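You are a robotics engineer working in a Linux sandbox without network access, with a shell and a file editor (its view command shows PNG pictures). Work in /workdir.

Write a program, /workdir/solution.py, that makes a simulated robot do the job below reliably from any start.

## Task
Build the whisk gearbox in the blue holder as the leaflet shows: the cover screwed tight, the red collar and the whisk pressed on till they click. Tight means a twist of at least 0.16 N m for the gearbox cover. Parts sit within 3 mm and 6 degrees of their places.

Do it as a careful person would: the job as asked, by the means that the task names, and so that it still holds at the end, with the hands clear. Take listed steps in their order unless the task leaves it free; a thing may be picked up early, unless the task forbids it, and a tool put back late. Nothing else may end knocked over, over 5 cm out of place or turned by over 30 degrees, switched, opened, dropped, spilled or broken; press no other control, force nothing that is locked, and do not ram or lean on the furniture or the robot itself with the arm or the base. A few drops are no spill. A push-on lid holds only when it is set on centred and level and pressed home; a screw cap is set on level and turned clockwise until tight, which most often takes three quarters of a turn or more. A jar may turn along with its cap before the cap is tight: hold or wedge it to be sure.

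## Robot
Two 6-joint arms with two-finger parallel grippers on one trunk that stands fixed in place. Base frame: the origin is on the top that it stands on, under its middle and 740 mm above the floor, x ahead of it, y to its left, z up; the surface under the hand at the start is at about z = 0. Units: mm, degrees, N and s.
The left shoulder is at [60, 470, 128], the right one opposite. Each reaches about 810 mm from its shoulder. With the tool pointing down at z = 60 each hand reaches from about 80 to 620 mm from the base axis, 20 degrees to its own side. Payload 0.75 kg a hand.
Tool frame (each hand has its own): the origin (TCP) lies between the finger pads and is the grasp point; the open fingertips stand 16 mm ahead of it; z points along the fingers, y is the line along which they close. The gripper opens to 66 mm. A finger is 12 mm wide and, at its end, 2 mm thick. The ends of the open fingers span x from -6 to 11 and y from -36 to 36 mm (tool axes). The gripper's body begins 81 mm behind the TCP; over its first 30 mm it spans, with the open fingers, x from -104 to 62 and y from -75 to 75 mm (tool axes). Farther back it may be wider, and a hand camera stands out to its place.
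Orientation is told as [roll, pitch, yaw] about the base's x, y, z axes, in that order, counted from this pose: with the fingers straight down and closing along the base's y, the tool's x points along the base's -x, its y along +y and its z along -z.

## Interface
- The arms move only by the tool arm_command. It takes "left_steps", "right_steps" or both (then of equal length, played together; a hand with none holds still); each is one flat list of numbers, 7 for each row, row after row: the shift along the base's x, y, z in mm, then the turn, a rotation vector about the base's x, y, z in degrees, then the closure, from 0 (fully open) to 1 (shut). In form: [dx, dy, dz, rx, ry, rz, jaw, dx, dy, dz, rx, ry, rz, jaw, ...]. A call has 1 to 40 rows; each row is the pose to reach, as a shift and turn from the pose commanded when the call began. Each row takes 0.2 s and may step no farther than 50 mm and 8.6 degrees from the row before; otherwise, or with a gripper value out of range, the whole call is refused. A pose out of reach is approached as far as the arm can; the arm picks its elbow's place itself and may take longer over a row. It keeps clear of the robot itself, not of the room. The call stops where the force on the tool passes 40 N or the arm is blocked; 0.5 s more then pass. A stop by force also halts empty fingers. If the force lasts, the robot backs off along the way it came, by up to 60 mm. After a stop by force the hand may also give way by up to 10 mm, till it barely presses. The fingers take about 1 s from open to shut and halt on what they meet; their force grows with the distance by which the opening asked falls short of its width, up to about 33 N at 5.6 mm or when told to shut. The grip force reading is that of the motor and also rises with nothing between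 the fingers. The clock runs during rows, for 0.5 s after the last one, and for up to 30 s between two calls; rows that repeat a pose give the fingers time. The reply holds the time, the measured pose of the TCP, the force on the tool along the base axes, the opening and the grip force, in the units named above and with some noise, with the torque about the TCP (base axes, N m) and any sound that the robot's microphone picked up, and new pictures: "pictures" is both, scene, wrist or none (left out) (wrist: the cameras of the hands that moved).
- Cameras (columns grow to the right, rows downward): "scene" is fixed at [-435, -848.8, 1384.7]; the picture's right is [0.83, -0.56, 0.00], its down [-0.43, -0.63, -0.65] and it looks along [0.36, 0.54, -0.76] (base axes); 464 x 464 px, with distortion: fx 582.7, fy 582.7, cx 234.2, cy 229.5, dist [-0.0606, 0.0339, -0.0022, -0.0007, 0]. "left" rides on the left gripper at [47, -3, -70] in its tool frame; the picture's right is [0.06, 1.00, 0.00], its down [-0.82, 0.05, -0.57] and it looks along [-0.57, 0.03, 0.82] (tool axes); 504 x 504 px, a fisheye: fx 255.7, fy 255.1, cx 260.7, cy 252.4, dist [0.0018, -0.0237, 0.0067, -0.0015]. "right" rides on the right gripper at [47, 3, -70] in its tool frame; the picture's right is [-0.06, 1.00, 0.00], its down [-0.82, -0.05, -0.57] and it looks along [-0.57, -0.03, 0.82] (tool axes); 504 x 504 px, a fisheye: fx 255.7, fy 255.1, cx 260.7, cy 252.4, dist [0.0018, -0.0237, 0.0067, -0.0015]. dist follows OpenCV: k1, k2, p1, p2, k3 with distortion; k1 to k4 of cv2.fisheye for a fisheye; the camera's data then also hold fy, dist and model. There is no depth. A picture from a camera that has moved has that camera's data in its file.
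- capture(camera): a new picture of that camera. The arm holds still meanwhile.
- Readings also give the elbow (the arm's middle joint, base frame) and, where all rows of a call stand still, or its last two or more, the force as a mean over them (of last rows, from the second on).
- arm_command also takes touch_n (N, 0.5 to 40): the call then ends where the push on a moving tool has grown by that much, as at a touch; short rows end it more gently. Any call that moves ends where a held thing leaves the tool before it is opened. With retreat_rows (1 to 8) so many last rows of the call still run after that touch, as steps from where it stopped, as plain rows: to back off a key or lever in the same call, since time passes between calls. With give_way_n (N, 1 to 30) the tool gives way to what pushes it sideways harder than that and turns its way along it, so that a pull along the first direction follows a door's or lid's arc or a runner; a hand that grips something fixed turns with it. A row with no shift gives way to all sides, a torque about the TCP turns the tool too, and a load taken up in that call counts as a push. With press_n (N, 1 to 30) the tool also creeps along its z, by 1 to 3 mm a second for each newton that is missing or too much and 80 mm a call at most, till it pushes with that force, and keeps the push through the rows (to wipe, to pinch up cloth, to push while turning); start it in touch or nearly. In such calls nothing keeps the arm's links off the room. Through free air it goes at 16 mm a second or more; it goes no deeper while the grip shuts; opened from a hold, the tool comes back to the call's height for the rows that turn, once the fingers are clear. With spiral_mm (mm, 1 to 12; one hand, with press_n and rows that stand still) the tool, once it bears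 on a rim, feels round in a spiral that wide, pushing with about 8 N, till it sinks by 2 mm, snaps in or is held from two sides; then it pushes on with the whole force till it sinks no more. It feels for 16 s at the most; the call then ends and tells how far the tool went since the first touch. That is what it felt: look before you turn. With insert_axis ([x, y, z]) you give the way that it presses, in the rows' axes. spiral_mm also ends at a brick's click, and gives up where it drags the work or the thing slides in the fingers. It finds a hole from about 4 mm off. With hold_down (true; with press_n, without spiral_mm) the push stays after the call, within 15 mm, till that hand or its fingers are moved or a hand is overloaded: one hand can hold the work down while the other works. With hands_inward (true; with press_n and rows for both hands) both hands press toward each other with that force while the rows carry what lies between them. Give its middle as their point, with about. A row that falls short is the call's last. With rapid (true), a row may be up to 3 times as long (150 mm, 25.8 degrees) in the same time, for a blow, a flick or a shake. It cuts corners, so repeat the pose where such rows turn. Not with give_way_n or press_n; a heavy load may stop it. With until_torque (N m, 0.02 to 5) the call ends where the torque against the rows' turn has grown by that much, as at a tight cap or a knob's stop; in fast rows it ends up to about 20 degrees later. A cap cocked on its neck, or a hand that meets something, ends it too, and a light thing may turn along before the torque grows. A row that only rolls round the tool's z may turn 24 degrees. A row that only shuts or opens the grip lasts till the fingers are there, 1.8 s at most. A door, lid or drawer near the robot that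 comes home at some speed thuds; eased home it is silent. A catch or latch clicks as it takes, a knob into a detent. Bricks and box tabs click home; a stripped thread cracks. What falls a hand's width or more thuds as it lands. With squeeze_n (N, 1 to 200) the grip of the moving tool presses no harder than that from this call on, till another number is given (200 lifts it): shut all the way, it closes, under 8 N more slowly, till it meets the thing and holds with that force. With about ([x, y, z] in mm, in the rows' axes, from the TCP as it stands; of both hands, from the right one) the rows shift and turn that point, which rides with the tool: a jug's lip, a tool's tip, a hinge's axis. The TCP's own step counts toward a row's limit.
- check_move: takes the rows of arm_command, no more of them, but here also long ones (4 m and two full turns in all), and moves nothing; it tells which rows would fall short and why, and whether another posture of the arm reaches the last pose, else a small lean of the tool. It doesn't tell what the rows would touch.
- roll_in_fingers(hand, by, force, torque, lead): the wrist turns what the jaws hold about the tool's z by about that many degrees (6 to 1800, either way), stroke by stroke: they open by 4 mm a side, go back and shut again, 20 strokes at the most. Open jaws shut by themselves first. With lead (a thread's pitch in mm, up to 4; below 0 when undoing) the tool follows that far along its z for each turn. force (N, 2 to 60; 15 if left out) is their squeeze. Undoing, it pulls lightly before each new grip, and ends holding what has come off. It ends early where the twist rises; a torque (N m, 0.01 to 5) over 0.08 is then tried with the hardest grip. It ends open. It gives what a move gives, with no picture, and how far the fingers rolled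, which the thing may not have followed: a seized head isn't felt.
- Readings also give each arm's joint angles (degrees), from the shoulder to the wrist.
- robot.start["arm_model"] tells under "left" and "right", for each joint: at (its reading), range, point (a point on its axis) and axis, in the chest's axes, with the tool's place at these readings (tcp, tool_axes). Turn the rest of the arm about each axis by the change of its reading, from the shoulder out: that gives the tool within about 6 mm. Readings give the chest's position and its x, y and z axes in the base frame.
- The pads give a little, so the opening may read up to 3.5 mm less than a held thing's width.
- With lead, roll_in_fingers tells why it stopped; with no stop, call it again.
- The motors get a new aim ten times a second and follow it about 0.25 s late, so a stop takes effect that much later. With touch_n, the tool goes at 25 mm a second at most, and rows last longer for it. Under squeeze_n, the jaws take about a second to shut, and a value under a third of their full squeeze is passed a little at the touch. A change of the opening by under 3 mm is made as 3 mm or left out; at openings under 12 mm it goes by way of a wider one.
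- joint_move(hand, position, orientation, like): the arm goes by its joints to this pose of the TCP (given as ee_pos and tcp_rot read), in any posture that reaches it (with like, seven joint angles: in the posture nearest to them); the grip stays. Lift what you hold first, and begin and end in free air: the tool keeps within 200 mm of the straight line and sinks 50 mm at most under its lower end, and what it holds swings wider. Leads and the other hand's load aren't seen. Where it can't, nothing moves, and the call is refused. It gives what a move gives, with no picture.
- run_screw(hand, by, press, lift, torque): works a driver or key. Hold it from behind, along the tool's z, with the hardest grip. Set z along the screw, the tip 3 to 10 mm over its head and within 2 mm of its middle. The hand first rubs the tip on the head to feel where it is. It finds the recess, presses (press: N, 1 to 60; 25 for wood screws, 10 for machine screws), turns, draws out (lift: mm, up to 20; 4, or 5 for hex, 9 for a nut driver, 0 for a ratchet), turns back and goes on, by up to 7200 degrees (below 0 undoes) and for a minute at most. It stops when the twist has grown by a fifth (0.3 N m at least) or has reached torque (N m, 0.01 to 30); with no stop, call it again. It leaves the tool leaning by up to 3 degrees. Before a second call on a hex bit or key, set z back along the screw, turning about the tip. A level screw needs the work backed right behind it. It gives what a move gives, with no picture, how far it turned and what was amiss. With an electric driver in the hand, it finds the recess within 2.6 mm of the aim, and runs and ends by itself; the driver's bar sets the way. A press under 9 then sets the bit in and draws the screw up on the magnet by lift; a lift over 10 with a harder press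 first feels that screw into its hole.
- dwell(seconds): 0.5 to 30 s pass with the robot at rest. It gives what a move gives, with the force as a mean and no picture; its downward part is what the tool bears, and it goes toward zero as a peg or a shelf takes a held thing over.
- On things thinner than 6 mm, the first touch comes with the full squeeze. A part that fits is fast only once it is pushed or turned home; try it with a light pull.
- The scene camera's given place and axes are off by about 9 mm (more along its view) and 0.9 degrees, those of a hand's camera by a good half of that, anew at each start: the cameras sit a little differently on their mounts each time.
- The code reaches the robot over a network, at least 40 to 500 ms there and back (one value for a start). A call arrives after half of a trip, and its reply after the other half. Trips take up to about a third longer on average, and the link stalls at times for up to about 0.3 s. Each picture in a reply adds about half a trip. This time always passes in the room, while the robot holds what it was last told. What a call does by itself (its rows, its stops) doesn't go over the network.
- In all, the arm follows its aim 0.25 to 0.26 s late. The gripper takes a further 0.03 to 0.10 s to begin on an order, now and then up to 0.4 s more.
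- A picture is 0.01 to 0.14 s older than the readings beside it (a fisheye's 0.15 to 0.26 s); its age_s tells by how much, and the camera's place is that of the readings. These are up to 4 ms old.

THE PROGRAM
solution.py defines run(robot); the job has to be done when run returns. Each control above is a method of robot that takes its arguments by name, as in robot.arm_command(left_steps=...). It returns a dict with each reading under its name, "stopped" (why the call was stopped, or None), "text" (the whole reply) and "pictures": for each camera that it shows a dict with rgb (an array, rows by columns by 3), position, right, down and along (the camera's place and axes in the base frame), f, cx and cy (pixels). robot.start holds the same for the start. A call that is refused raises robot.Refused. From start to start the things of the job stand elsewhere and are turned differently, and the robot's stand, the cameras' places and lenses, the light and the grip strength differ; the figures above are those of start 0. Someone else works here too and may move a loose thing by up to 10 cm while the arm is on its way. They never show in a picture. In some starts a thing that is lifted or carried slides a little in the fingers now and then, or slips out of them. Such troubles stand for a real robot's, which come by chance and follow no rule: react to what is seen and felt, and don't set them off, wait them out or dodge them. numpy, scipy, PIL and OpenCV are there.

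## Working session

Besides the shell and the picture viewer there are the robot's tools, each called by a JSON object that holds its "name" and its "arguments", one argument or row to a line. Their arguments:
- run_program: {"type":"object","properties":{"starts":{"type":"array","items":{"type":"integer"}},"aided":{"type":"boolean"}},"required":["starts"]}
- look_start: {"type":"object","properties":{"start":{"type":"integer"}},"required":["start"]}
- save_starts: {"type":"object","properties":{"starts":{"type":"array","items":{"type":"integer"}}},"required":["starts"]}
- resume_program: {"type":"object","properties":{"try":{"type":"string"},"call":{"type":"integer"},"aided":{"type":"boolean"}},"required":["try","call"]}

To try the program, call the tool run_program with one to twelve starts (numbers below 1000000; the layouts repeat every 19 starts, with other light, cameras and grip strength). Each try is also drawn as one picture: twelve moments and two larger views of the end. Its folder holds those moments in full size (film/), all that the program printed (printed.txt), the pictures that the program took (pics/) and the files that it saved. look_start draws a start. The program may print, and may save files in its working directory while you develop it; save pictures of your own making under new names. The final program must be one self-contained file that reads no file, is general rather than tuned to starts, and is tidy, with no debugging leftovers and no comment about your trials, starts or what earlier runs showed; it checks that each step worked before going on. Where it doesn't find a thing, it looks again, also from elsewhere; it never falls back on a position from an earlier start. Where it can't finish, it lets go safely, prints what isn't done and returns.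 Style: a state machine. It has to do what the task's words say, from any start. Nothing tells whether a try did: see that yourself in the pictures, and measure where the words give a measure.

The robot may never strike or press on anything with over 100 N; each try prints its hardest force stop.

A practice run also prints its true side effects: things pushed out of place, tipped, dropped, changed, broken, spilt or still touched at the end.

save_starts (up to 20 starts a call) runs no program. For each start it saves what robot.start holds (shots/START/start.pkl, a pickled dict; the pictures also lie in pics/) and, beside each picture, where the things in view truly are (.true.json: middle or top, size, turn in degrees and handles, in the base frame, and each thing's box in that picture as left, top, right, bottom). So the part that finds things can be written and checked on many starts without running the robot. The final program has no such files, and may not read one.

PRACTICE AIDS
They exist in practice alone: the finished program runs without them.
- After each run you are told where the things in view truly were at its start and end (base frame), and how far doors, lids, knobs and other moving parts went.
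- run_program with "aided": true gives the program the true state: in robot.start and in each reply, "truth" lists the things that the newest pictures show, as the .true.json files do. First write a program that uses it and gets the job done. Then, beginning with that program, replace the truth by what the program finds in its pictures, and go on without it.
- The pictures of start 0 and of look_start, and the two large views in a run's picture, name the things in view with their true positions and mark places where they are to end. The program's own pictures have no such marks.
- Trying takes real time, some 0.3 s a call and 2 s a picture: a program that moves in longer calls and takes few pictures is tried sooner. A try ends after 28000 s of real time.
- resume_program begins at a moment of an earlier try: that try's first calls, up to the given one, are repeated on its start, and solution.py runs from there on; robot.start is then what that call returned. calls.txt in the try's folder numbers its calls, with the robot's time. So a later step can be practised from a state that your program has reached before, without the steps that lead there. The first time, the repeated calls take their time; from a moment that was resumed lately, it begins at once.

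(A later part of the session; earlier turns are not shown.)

```bash
cd /workdir; wc -l src/*.py; ls dev; ls runs | tail -5
```

```text
   190 src/10_geometry.py
   216 src/20_camera.py
   239 src/30_calibration.py
   218 src/40_arm.py
    66 src/45_map.py
   297 src/50_parts.py
    74 src/55_kit.py
   217 src/60_bench.py
   485 src/70_build.py
  2002 total
__pycache__
ba.pkl
ba.py
ba2.pkl
ba2.py
ba3.pkl
ba3.py
base.py
build.sh
cam.py
col.py
collect.py
dry.py
e1.py
e2.py
e3.py
e4.py
e5.py
ed.py
edges.py
fing.py
grab.py
hook.py
kin.py
load.py
model.py
mot.py
moves.txt
plot.py
replay.py
sheet.py
show.py
sm.py
smoke.py
t_cal.py
t_col.py
t_cov.py
t_dim.py
t_dim2.py
t_find.py
t_g.py
t_hold.py
t_lay.py
t_map.py
t_mot.py
t_mot2.py
t_mot3.py
t_parts.py
t_pin.py
t_plan.py
t_size.py
t_slide.py
t_survey.py
t_tint.py
t_tray.py
t_vis.py
tr.py
trace.py
x1.py
x2.py
x3.py
x4.py
x5.py
y1.py
y2.py
zerr.py
034_start5
034_start6
034_start7
034_start8
034_start9
```

```bash
cd /workdir; cat src/70_build.py
```

```text
# ---------------------------------------------------------------- the state machine

SPINS = np.arange(-180, 180, 15)
DITHER = (0, -1, 1, -2, 2)
LOOKOUTS = [np.array([x, y, 0.0]) for x in (40, 220, 400) for y in range(-360, 361, 180)]
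ROLLS = np.add.outer([0, 180], [0, -5, 5, -10, 10, -18, 18, -28, 28]).ravel()
GRASP_MARGINS = {18: 0.0, 11: 1.5, 6: 8.0, 2: 120.0}
RELOCATION = 400.0
MOST_TROUBLES = 14
COVER_SQUEEZE, COVER_TWIST = 20, 0.3

# A pose that an arm may go to with its fingers so far open, the poses that it must reach from there, and what it is for.
Option = collections.namedtuple('Option', 'cost arm opening goal onward plan', defaults=((), None))


def back(tool, distance):
    """The tool's pose drawn back along the fingers."""
    return tool + -distance * tool.R[:, 2]


def crowding(points, obstacles):
    """The cost of coming so near to the obstacles and the bench."""
    room = np.r_[obstacles.clearances(points), points[:, 2].min()]
    return (60 / (room + 0.5) ** 2).sum() if room.min() > -0.3 else np.inf


class Build:
    """Each state does one thing, checks it and returns the next state, or raises Trouble."""

    def __init__(self, robot):
        self.robot, self.bench = robot, Bench()
        self.arms = [Arm(robot, side, self.bench) for side in ('left', 'right')]
        self.arm, self.thing = self.arms[0], None
        self.held, self.direct = None, True
        self.spin, self.shift, self.nudge = 0.0, np.zeros(3), np.zeros(3)
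        self.landings, self.first_hold = 0, None
        self.stroke, self.turned, self.stalls = [], 0, 0
        self.pressing, self.standing = None, False
        self.last_seen = LOOKOUTS[7]
        self.troubles, self.chance = 0, np.random.default_rng(0)

    def run(self):
        state = self.survey
        while state:
            try:
                state = state() if self.troubles <= MOST_TROUBLES else self.finish()
            except (Trouble, self.robot.Refused) as trouble:
                state = self.recover(trouble)

    @property
    def wanted(self):
        """The parts that are still to be set, in their order."""
        return [part for part, _ in STEPS[len(self.bench.built):]]

    @property
    def part(self):
        return self.thing.part

    def target(self, height):
        """The pose of the next part at this height over its place."""
        return self.bench.holder.pose @ Pose(STEPS[len(self.bench.built)][1] + height * Z)

    def next_step(self):
        built = self.bench.built
        if built and not built[-1].done:
            return self.reach_cover if built[-1].part is COVER else self.reach_top
        return self.approach if self.wanted else self.finish

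    def complete(self):
        """Books the last part as done."""
        thing = self.bench.built[-1]
        thing.done, thing.local = True, thing.local.at_height(HOMES.get(thing.part, thing.part.seat))
        self.troubles = 0
        return self.next_step

    # -------------------------------------------------------- getting about

    def go_home(self, arm):
        self.arm = arm
        if not arm.travel(arm.home, self.bench.obstacles()):
            raise Trouble('an arm finds no way home')

    def go_to_best(self, options):
        """Goes to the cheapest option that can be reached, with the other arm out of the way.

        After troubles, chance has a say, so that the same thing is not tried over and over.
        """
        options = sorted((option for option in options if option.cost < np.inf),
                         key=lambda option: option.cost + 2 * self.troubles * self.chance.random())
        for _ in range(30):
            if not options:
                break
            best = options[0]
            for other in self.arms:
                if other is not best.arm and length(other.tool.p - other.home.p) > 60:
                    self.go_home(other)
            self.arm, best.arm.asked_opening = best.arm, min(best.opening, FULL_OPENING)
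            if self.arm.travel(best.goal, self.bench.obstacles(), best.onward, look=True):
                return best
            options = [option for option in options if option.arm is not best.arm or np.abs(best.goal.gap(option.goal)).max() > 11]
        raise OutOfReach('no arm can get there')

    def view_of(self, place, distance, arms, twist=0.0):
        """Looks at the place from above and between the fingers."""
        obstacles, outline, options = self.bench.obstacles(), hand_outline(FULL_OPENING), []
        for arm in arms:
            sight = arm.eye.in_tool().p + distance * unit(Z - 0.4 * X)
            for axes, lean in ((tool_axes(yaw, -lean), lean) for yaw in SPINS[::2] for lean in (0, 15, 30)):
                pose = Pose(place - axes @ sight, axes)
                cost = arm.awkwardness(pose, 0, twist * arm.sign) + (lean / 15) ** 2 + (arm is not self.arm)
                options.append(Option(cost + crowding(pose(outline) - 15 * Z, obstacles), arm, FULL_OPENING, pose))
        return self.go_to_best(options).arm.look(afresh=True)

    # -------------------------------------------------------- finding

    def survey(self):
        """Looks over the bench, finds the fixtures and the parts, and calibrates both arms at the holder."""
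        bench, views = self.bench, [arm.look(afresh=True) for arm in self.arms]
        for count, (x, y, pitch) in enumerate(((330, 220, 0), (200, 220, 20), (400, 130, 0), (260, 320, 10))):
            for self.arm in self.arms * (count < 2 or not all(fixture.known for fixture in bench.fixtures)):
                if self.arm.travel(Pose([x, y * self.arm.sign, 230], tool_axes(0, pitch)), Obstacles(bench.robot), look=True):
                    views.append(self.arm.look(afresh=True))
        if not bench.holder.known:
            raise Trouble('the holder is not in sight')
        bench.survey(self.wanted, views)
        for arm in self.arms:
            for distance, twist in ((250, -30), (165, 40)):
                views.append(self.view_of(bench.holder.pose([0, 0, 30]), distance, [arm], twist))
        bench.survey(self.wanted, views)
        bench.surveyed = True
        return self.approach

    def search(self):
        """Looks for the next part from one place after another, beginning where it was last seen."""
        bench, views = self.bench, []
        for place in [self.last_seen * (1 - Z)] + sorted(LOOKOUTS, key=lambda place: length(place - self.last_seen)):
            try:
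                views.append(self.view_of(place, 250, self.arms))
            except OutOfReach:
                continue
            bench.forget_absent(views[-1])
            if bench.find(self.wanted, views[-3:], SURE):
                return self.approach
        if not bench.find(self.wanted, views, LIKELY):
            bench.refuted = []
        self.troubles += 3
        raise Trouble(f'the {self.wanted[0].name} is not clearly to be seen anywhere')

    # -------------------------------------------------------- taking

    def placings(self, arm, held, spins):
        """The cost of each way of setting the part home, held like this and turned by each of the spins."""
        part, obstacles = self.part, self.bench.obstacles(self.thing)
        outline, rise = hand_outline(part.width + 8), part.meet + 18 - part.release
        poses = [spun(self.target(part.release), spin) @ held.inverse() for spin in spins]
        return np.array([arm.awkwardness(pose, rise) + crowding(pose(outline), obstacles) for pose in poses])

    def grasps(self):
        """The ways to take the thing; their plans are its pose in the hand, and whether it can be set home like that."""
        part, obstacles, options = self.part, self.bench.obstacles(self.thing), []
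        between = np.vstack([finger_outline(opening, [0]) for opening in (0, part.width / 2, part.width)])
        outlines = {margin: np.vstack([hand_outline(part.width + margin), between]) for margin in GRASP_MARGINS}
        for arm, (lean, lean_cost) in itertools.product(self.arms, part.leans.items()):
            held = part.held(lean)
            placings = self.placings(arm, held, SPINS) if part is self.wanted[0] else np.full(len(SPINS), np.inf)
            for index, spin in enumerate(SPINS if abs(self.thing.pose.R[2, 2]) > 0.9 else ROLLS):
                grasp = spun(self.thing.pose, spin) @ held.inverse()
                cost, margin = min((crowding(grasp(outlines[key]), obstacles) + extra, key) for key, extra in GRASP_MARGINS.items())
                if cost < np.inf:
                    placing = (placings[index % 8::8] if part is DECK else placings).min()
                    cost += arm.awkwardness(grasp, 50) + lean_cost + (grasp.R[2, 1] / 0.1) ** 2 + min(placing, RELOCATION)
                    hover = back(grasp, 45 if part is WHISK else max(28, part.shape.height - part.grip + 12))
                    plan = spun(held, -spin), placing < RELOCATION
                    options.append(Option(cost, arm, part.width + max(margin, 6), hover, [grasp], plan))
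        return options

    def still_there(self, span):
        """Looks at the thing, and tells whether it shows within about span of where it was."""
        upright, self.last_seen = is_upright(self.thing.pose), self.thing.pose.p
        shows = self.bench.confirm(self.thing, self.arm.look(), span)
        if is_upright(self.thing.pose) != upright:
            raise Trouble(f'the {self.part.name} has fallen over')
        return shows

    def approach(self):
        """Takes a hand over the next part, or over the whisk if that is in the way, and looks whether it is still there."""
        loose = sorted(self.bench.loose, key=lambda thing: length(thing.pose.p - self.bench.holder.pose.p))
        things = [thing for thing in loose if thing.part is self.wanted[0]]
        if not things:
            return self.search
        whisks = [thing for thing in loose if thing.part is WHISK and thing not in things]
        towering = [thing for thing in whisks if is_upright(thing.pose)]
        near = [thing for thing in whisks if Obstacles(thing.shape.obstacles(thing.pose)).clearances(things[0].pose.p).min() < 40]
        for self.thing in towering + things + near:
            try:
                self.held, self.direct = self.go_to_best(self.grasps()).plan
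            except OutOfReach:
                continue
            if self.still_there(12):
                return self.close_in
            self.bench.refute(self.thing)
            raise Trouble(f'the {self.part.name} is not where it was seen')
        self.last_seen = things[0].pose.p
        self.bench.refute(things[0])
        raise Trouble(f'no hand can take the {self.wanted[0].name}')

    def close_in(self):
        """Brings the fingertips close to the part, and looks once more."""
        hand = self.thing.pose @ self.held.inverse()
        self.arm.move(back(hand, 12), 5, look=True)
        self.still_there(4)
        if is_upright(self.thing.pose):
            self.held = Pose(self.held.p, hand.R.T @ self.thing.pose.R)
        return self.grasp

    def grasp(self):
        """Goes down round the part, shuts the fingers and measures how the part sits in them."""
        arm, part = self.arm, self.part
        self.bench.loose.remove(self.thing)
        arm.settle(self.thing.pose @ self.held.inverse(), (1.5, min(2.5, (arm.opening - part.width) / 4), 1.2))
        arm.set_opening(0, look=True)
        if not -3.5 < arm.opening - part.width < 2:
            raise Trouble(f'the fingers shut to {arm.opening:.0f} mm on the {part.name}')
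        self.held = arm.tool.inverse() @ self.thing.pose
        arm.load = part.shape.hull(self.held)
        self.measure_hold(arm.look(), anew=True)
        return self.carry if self.direct else self.put_down

    def measure_hold(self, view, anew=False):
        """Measures where the part sits in the hand; unless anew, it is where it was or has slid down its axis."""
        arm, part, shape = self.arm, self.part, self.thing.shape
        if arm.opening < part.width - 4:
            raise Trouble(f'the {part.name} has left the fingers')
        axis = unit(self.held.R[:, 2] * [1, 0, 1])
        across = Pose(FINGERTIP - part.depth * Z, np.array([np.cross(Y, axis), Y, axis]).T)
        along = Pose(across.p, across.R @ turn(-90 * Y))
        held = Pose(self.held.p * [1, 0, 1], turn_onto(self.held.R[:, 2], axis) @ self.held.R if part is DECK else across.R)

        def locate(slide, frame, *spans):
            return shape.locate(view, arm.tool @ (held + -slide * axis), spans, arm.tool @ frame)[0]

        if part is WHISK or (shape is part.fallen and not shape.facing(arm.tool @ held, view.pose.p)):
            pose = locate(0, along, 7, 0.2, 0.05, 0.01, 0.1, 1)
        else:
            pose = locate(0, across, 4 if anew else 1, 0.2, 0.1)
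            slid = pose if anew else locate(5.5, along, 3.5, 0.2, 0.1)
            pose = shape.gauged(view, slid if shape.presence(view, slid) > shape.presence(view, pose) + 0.1 else pose)
        self.held = arm.tool.inverse() @ (by_pins(view, pose, 15) if part is DECK else pose)
        arm.load = shape.hull(self.held)

    def put_down(self):
        """Sets the held part down on a free spot, from where it can be taken anew."""
        arm, thing, obstacles = self.arm, self.thing, self.bench.obstacles()
        outline, options = hand_outline(self.part.width + 14), []
        for (cost, pose), spin in itertools.product(self.bench.free_spots(thing), (0, 180)):
            hand = spun(pose, spin) @ self.held.inverse()
            cost += crowding(hand(outline) + Z, obstacles)
            if cost < np.inf and thing.shape is self.part.fallen:
                anew = spun(pose, 180) @ self.part.held(RIGHTING_LEAN).inverse()
                cost += min(RELOCATION, crowding(anew(outline), obstacles) + min(either.awkwardness(anew, 50) for either in self.arms))
            if cost < np.inf:
                options.append(Option(cost + arm.awkwardness(hand, 50), arm, 0, hand + 20 * Z, [hand], spun(pose, spin)))
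        thing.pose = self.go_to_best(options).plan
        arm.look()
        arm.move(thing.pose @ self.held.inverse() + -Z, 2, contact=True)
        self.bench.loose.append(thing)
        self.let_go(self.part.width + 14, 35)
        self.troubles += not self.direct
        return self.next_step

    # -------------------------------------------------------- setting

    def hand_at(self, height):
        return spun(self.target(height) + self.nudge, self.spin + 4 * DITHER[self.landings]) @ self.held.inverse()

    def miss(self):
        """How far the part's foot is from where it is meant to meet the build."""
        return (self.arm.tool @ self.held).p - self.target(self.part.meet).p - self.nudge

    def carry(self):
        """Takes the part over its place."""
        spins, options = [0, 120, 240] if self.part is DECK else SPINS, []
        self.shift, self.nudge, self.landings, self.bench.clicked = np.zeros(3), np.zeros(3), 0, False
        costs = [self.placings(self.arm, self.held + -lift * self.held.R[:, 2], spins) + 200 * lift for lift in (0, 2, 5)]
        for self.spin, cost in zip(spins, np.min(costs, 0)):
            options.append(Option(cost, self.arm, 0, self.hand_at(self.part.meet + 18), [self.hand_at(self.part.release)], self.spin))
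        self.spin = self.go_to_best(options).plan
        return self.aim

    def sight(self, anew=False):
        """Measures the part and what it goes onto; after a miss the aim is set a little nearer or farther."""
        view = self.arm.look()
        self.measure_hold(view, anew)
        if self.part in CARRIERS:
            shift = self.bench.shift_of(CARRIERS[self.part], view.without(view.tool(self.arm.load)))
            self.shift = self.shift if shift is None else shift
        line_of_sight = unit((self.target(0).p - view.pose.p) * (1 - Z))
        self.nudge = self.shift + line_of_sight * DITHER[self.landings] * (1.3 if self.part is WHISK else 0.7)

    def aim(self):
        """Comes down in ever shorter steps, correcting at each."""
        arm, part = self.arm, self.part
        self.first_hold = self.held if self.landings < 2 else self.first_hold
        self.sight(anew=self.landings > 0)
        if self.landings and part is not WHISK and length(np.cross(self.held.p - self.first_hold.p, self.held.R[:, 2])) > 1.1:
            raise Trouble(f'the {part.name} has tilted in the fingers')
        for count in range(10):
            aside, above = length(self.miss()[:2]), self.miss()[2]
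            if above < 5.5 and aside < 0.7 + 0.05 * count:
                return self.land
            above = max(0.45 * above, min(3.5, above - 0.6)) if above > 2 else 7
            arm.move(self.hand_at(part.meet + above), 3, look=count == 0)
            if count == 0:
                self.sight()
            if self.miss()[2] > above + 4:
                break
        return self.lift_again

    def land(self):
        """Lowers the part, and tells by the height it gets to whether it went on."""
        arm, part = self.arm, self.part
        lowest = part.release - (3 if part.release == part.seat else 0.5)
        for height in dict.fromkeys([max(lowest, part.meet - 10), lowest]):
            arm.move(self.hand_at(height), 2, look=True, contact=True)
            arm.look()
            allowed = max(height + 3.5, part.release + SLACKS.get(part, 2.5))
            if self.miss()[2] > min(-1.5 if part is WHISK else -2.5, allowed - part.meet) or length(self.miss()[:2]) > 3:
                return self.lift_again
        return self.push_in if part is WHISK else self.release

    def push_in(self):
        """Pushes the whisk's shank down to its catch, so that it stands by itself."""
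        for push in (6, 11):
            self.arm.follow([self.hand_at(WHISK.seat - 3)] * 6, look=True, contact=True, push=push)
            self.measure_hold(self.arm.look())
            if self.bench.clicked or self.miss()[2] < WHISK.seat + 0.7 - WHISK.meet:
                return self.release
        return self.release if self.miss()[2] < -3.2 else self.lift_again

    def lift_again(self):
        """Lifts the part off the build, for another try at setting it."""
        self.arm.move(self.hand_at(self.part.meet + 14), 4, look=True)
        if self.landings + 1 == len(DITHER):
            raise Trouble(f'the {self.part.name} does not go on')
        self.landings += 1
        return self.aim

    def release(self):
        """Lets go, draws back and looks whether the part is in its place."""
        bench, part = self.bench, self.part
        bench.built.append(Built(part, bench.holder, bench.holder.pose.inverse() @ self.target(part.seat)))
        bench.built[-1].done = part not in HOMES
        self.let_go(part.width + (4.5 if part is PINION else 9), 45 if part is WHISK else max(30, part.shape.height - part.grip + 15))
        if part is not WHISK and bench.showing(bench.built[-1], self.arm.look()) < 0.2:
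            self.give_up_last()
        return self.complete if bench.built[-1].done or (part in PRESS_OPENINGS and bench.clicked) else self.next_step

    def give_up_last(self):
        """The last part is not where it was set, and has to be found again."""
        thing = self.bench.built.pop()
        self.last_seen = thing.pose.p
        raise Trouble(f'the {thing.part.name} is not in its place')

    def let_go(self, opening, distance):
        arm, self.arm.load = self.arm, None
        arm.move(arm.tool)
        arm.set_opening(opening)
        if arm.opening < arm.asked_opening - 3:
            raise Trouble('the fingers do not open')
        arm.move(back(arm.tool, distance), 5, look=True)

    # -------------------------------------------------------- fastening

    def reach_cover(self):
        """Takes a hand round the cover where it can turn it the farthest in one stroke."""
        obstacles, outline, options = self.bench.obstacles(*self.bench.built), hand_outline(FULL_OPENING), []
        axis = Pose(self.bench.holder.pose.p).at_height(COVER.seat - 3)
        for arm, (lean, lean_cost) in itertools.product(self.arms, COVER.leans.items()):
            poses = 2 * [spun(axis, spin) @ COVER.held(lean).inverse() for spin in range(360, 0, -5)]
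            costs = np.tile([arm.awkwardness(pose, 50) + crowding(pose(outline), obstacles) for pose in poses[:72]], 2)
            for most in (39, 20):
                cost, first, count = min((costs[first:first + count].mean() + 200 / count, first, count)
                                         for first in range(72) for count in range(8, most, 3))
                options.append(Option(cost + lean_cost, arm, FULL_OPENING, back(poses[first], 50), poses[first:first + count]))
        self.stroke, self.stalls = self.go_to_best(options).onward, 0
        self.arm.look()
        self.arm.move(self.stroke[0], 5)
        return self.screw

    def screw(self):
        """Turns the cover by one stroke; it is tight once the twist has stopped two strokes running."""
        arm = self.arm
        arm.settle(self.stroke[0], (1.5, 1.5, 2.5))
        arm.set_opening(0, COVER_SQUEEZE)
        if abs(arm.opening - COVER.width) > 3:
            raise Trouble('the fingers miss the cover')
        arm.follow(self.stroke[1:], contact=True, push=3, until_torque=COVER_TWIST)
        reached = np.argmin([length(pose.gap(arm.tool)[3:]) for pose in self.stroke])
        self.turned += 5 * reached
        self.stalls = (self.stalls * (reached < 4) + 1) * bool(arm.reply['stopped'])
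        if self.turned > 2500 or (self.stalls == 2 and self.turned < 270):
            raise Trouble('the cover does not run down its thread')
        if self.stalls == 2:
            self.let_go(FULL_OPENING, 50)
            return self.complete
        arm.set_opening(FULL_OPENING)
        arm.follow(self.stroke[reached::-1])
        return self.screw

    def reach_top(self):
        """Takes the fingertips over the part that is to be pressed home; on the collar they stand across their last line."""
        thing, options = self.bench.built[-1], []
        opening, top = PRESS_OPENINGS[thing.part], thing.pose + thing.shape.height * Z
        obstacles, outline = self.bench.obstacles(*self.bench.built), hand_outline(opening)
        for arm, (lean, lean_cost), spin in itertools.product(self.arms, PRESS_LEANS.items(), SPINS):
            tip = FINGERTIP if lean == 0 else FINGER_OUTLINE[1 if lean > 0 else 2] * [1, 0, 1]
            pose = spun(top, spin) @ Pose(tip, tool_axes(0, -lean).T).inverse()
            cost = arm.awkwardness(pose, 20) + crowding(pose(outline), obstacles) + lean_cost + (arm is not self.arm)
            cost += 5 * (thing.part is COLLAR) * (pose.R[:, 1] @ self.arm.tool.R[:, 1]) ** 2
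            options.append(Option(cost, arm, opening, pose + 22 * Z, [pose]))
        self.pressing = self.go_to_best(options).onward[0]
        view = self.arm.look()
        crown = thing.shape.crown(view, thing.pose) if thing.part is WHISK else None
        self.standing = crown is not None
        self.pressing += crown if self.standing else 0
        return self.press

    def press(self):
        """Pushes on the part's top, harder each time, till it clicks."""
        arm, bench = self.arm, self.bench
        arm.settle(self.pressing + 5 * Z, (1, 1, 2))
        for push in range(12, 50, 6):
            arm.follow([self.pressing + -2 * Z] * 9, rest=2, contact=True, push=push)
            missed = self.pressing.p[2] - arm.tool.p[2] > 10
            if bench.clicked or missed or arm.reading('force')[2] > 31:
                break
        arm.move(self.pressing + 20 * Z, 5)
        if bench.clicked:
            return self.complete
        if missed and not self.standing:
            self.give_up_last()
        raise Trouble(f'the {bench.built[-1].part.name} does not click')

    # -------------------------------------------------------- troubles, and the end

    def recover(self, trouble):
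        """Counts the trouble against the present step."""
        print('Trouble:', trouble)
        self.troubles += 1
        return self.back_off

    def holds(self):
        """Whether the part is in the fingers; if it has slipped out, it will be looked for below the hand."""
        if self.arm.load is not None and self.arm.opening < self.part.width - 4:
            self.arm.load, self.last_seen = None, self.arm.tool(FINGERTIP)
        return self.arm.load is not None

    def back_off(self):
        """Gets the hand into free air, so that the step can begin afresh."""
        arm = self.arm
        arm.stand()
        if self.holds():
            return self.put_down
        outline = arm.tool(hand_outline(arm.opening))
        if arm.opening > arm.asked_opening + 3:
            self.let_go(arm.opening + 9, 30)
        elif min(self.bench.obstacles().clearances(outline).min(), outline[:, 2].min() - 15) < 8:
            arm.move(back(arm.tool, 25), 5)
        return self.next_step if self.bench.surveyed else self.survey

    def finish(self):
        """Sets down what is held, clears the hands and tells what is not done."""
        clearing = [self.put_down] * self.holds() + [self.back_off] * (self.troubles > MOST_TROUBLES)
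        for action in clearing + [functools.partial(self.go_home, arm) for arm in self.arms]:
            try:
                action()
            except (Trouble, self.robot.Refused) as trouble:
                print('Trouble:', trouble)
        left = [f'fasten the {thing.part.name}' for thing in self.bench.built if not thing.done]
        left += [f'set the {part.name}' for part in self.wanted]
        print('Not done: ' + ', '.join(left) if left else 'The gearbox is built.')


def run(robot):
    Build(robot).run()
```

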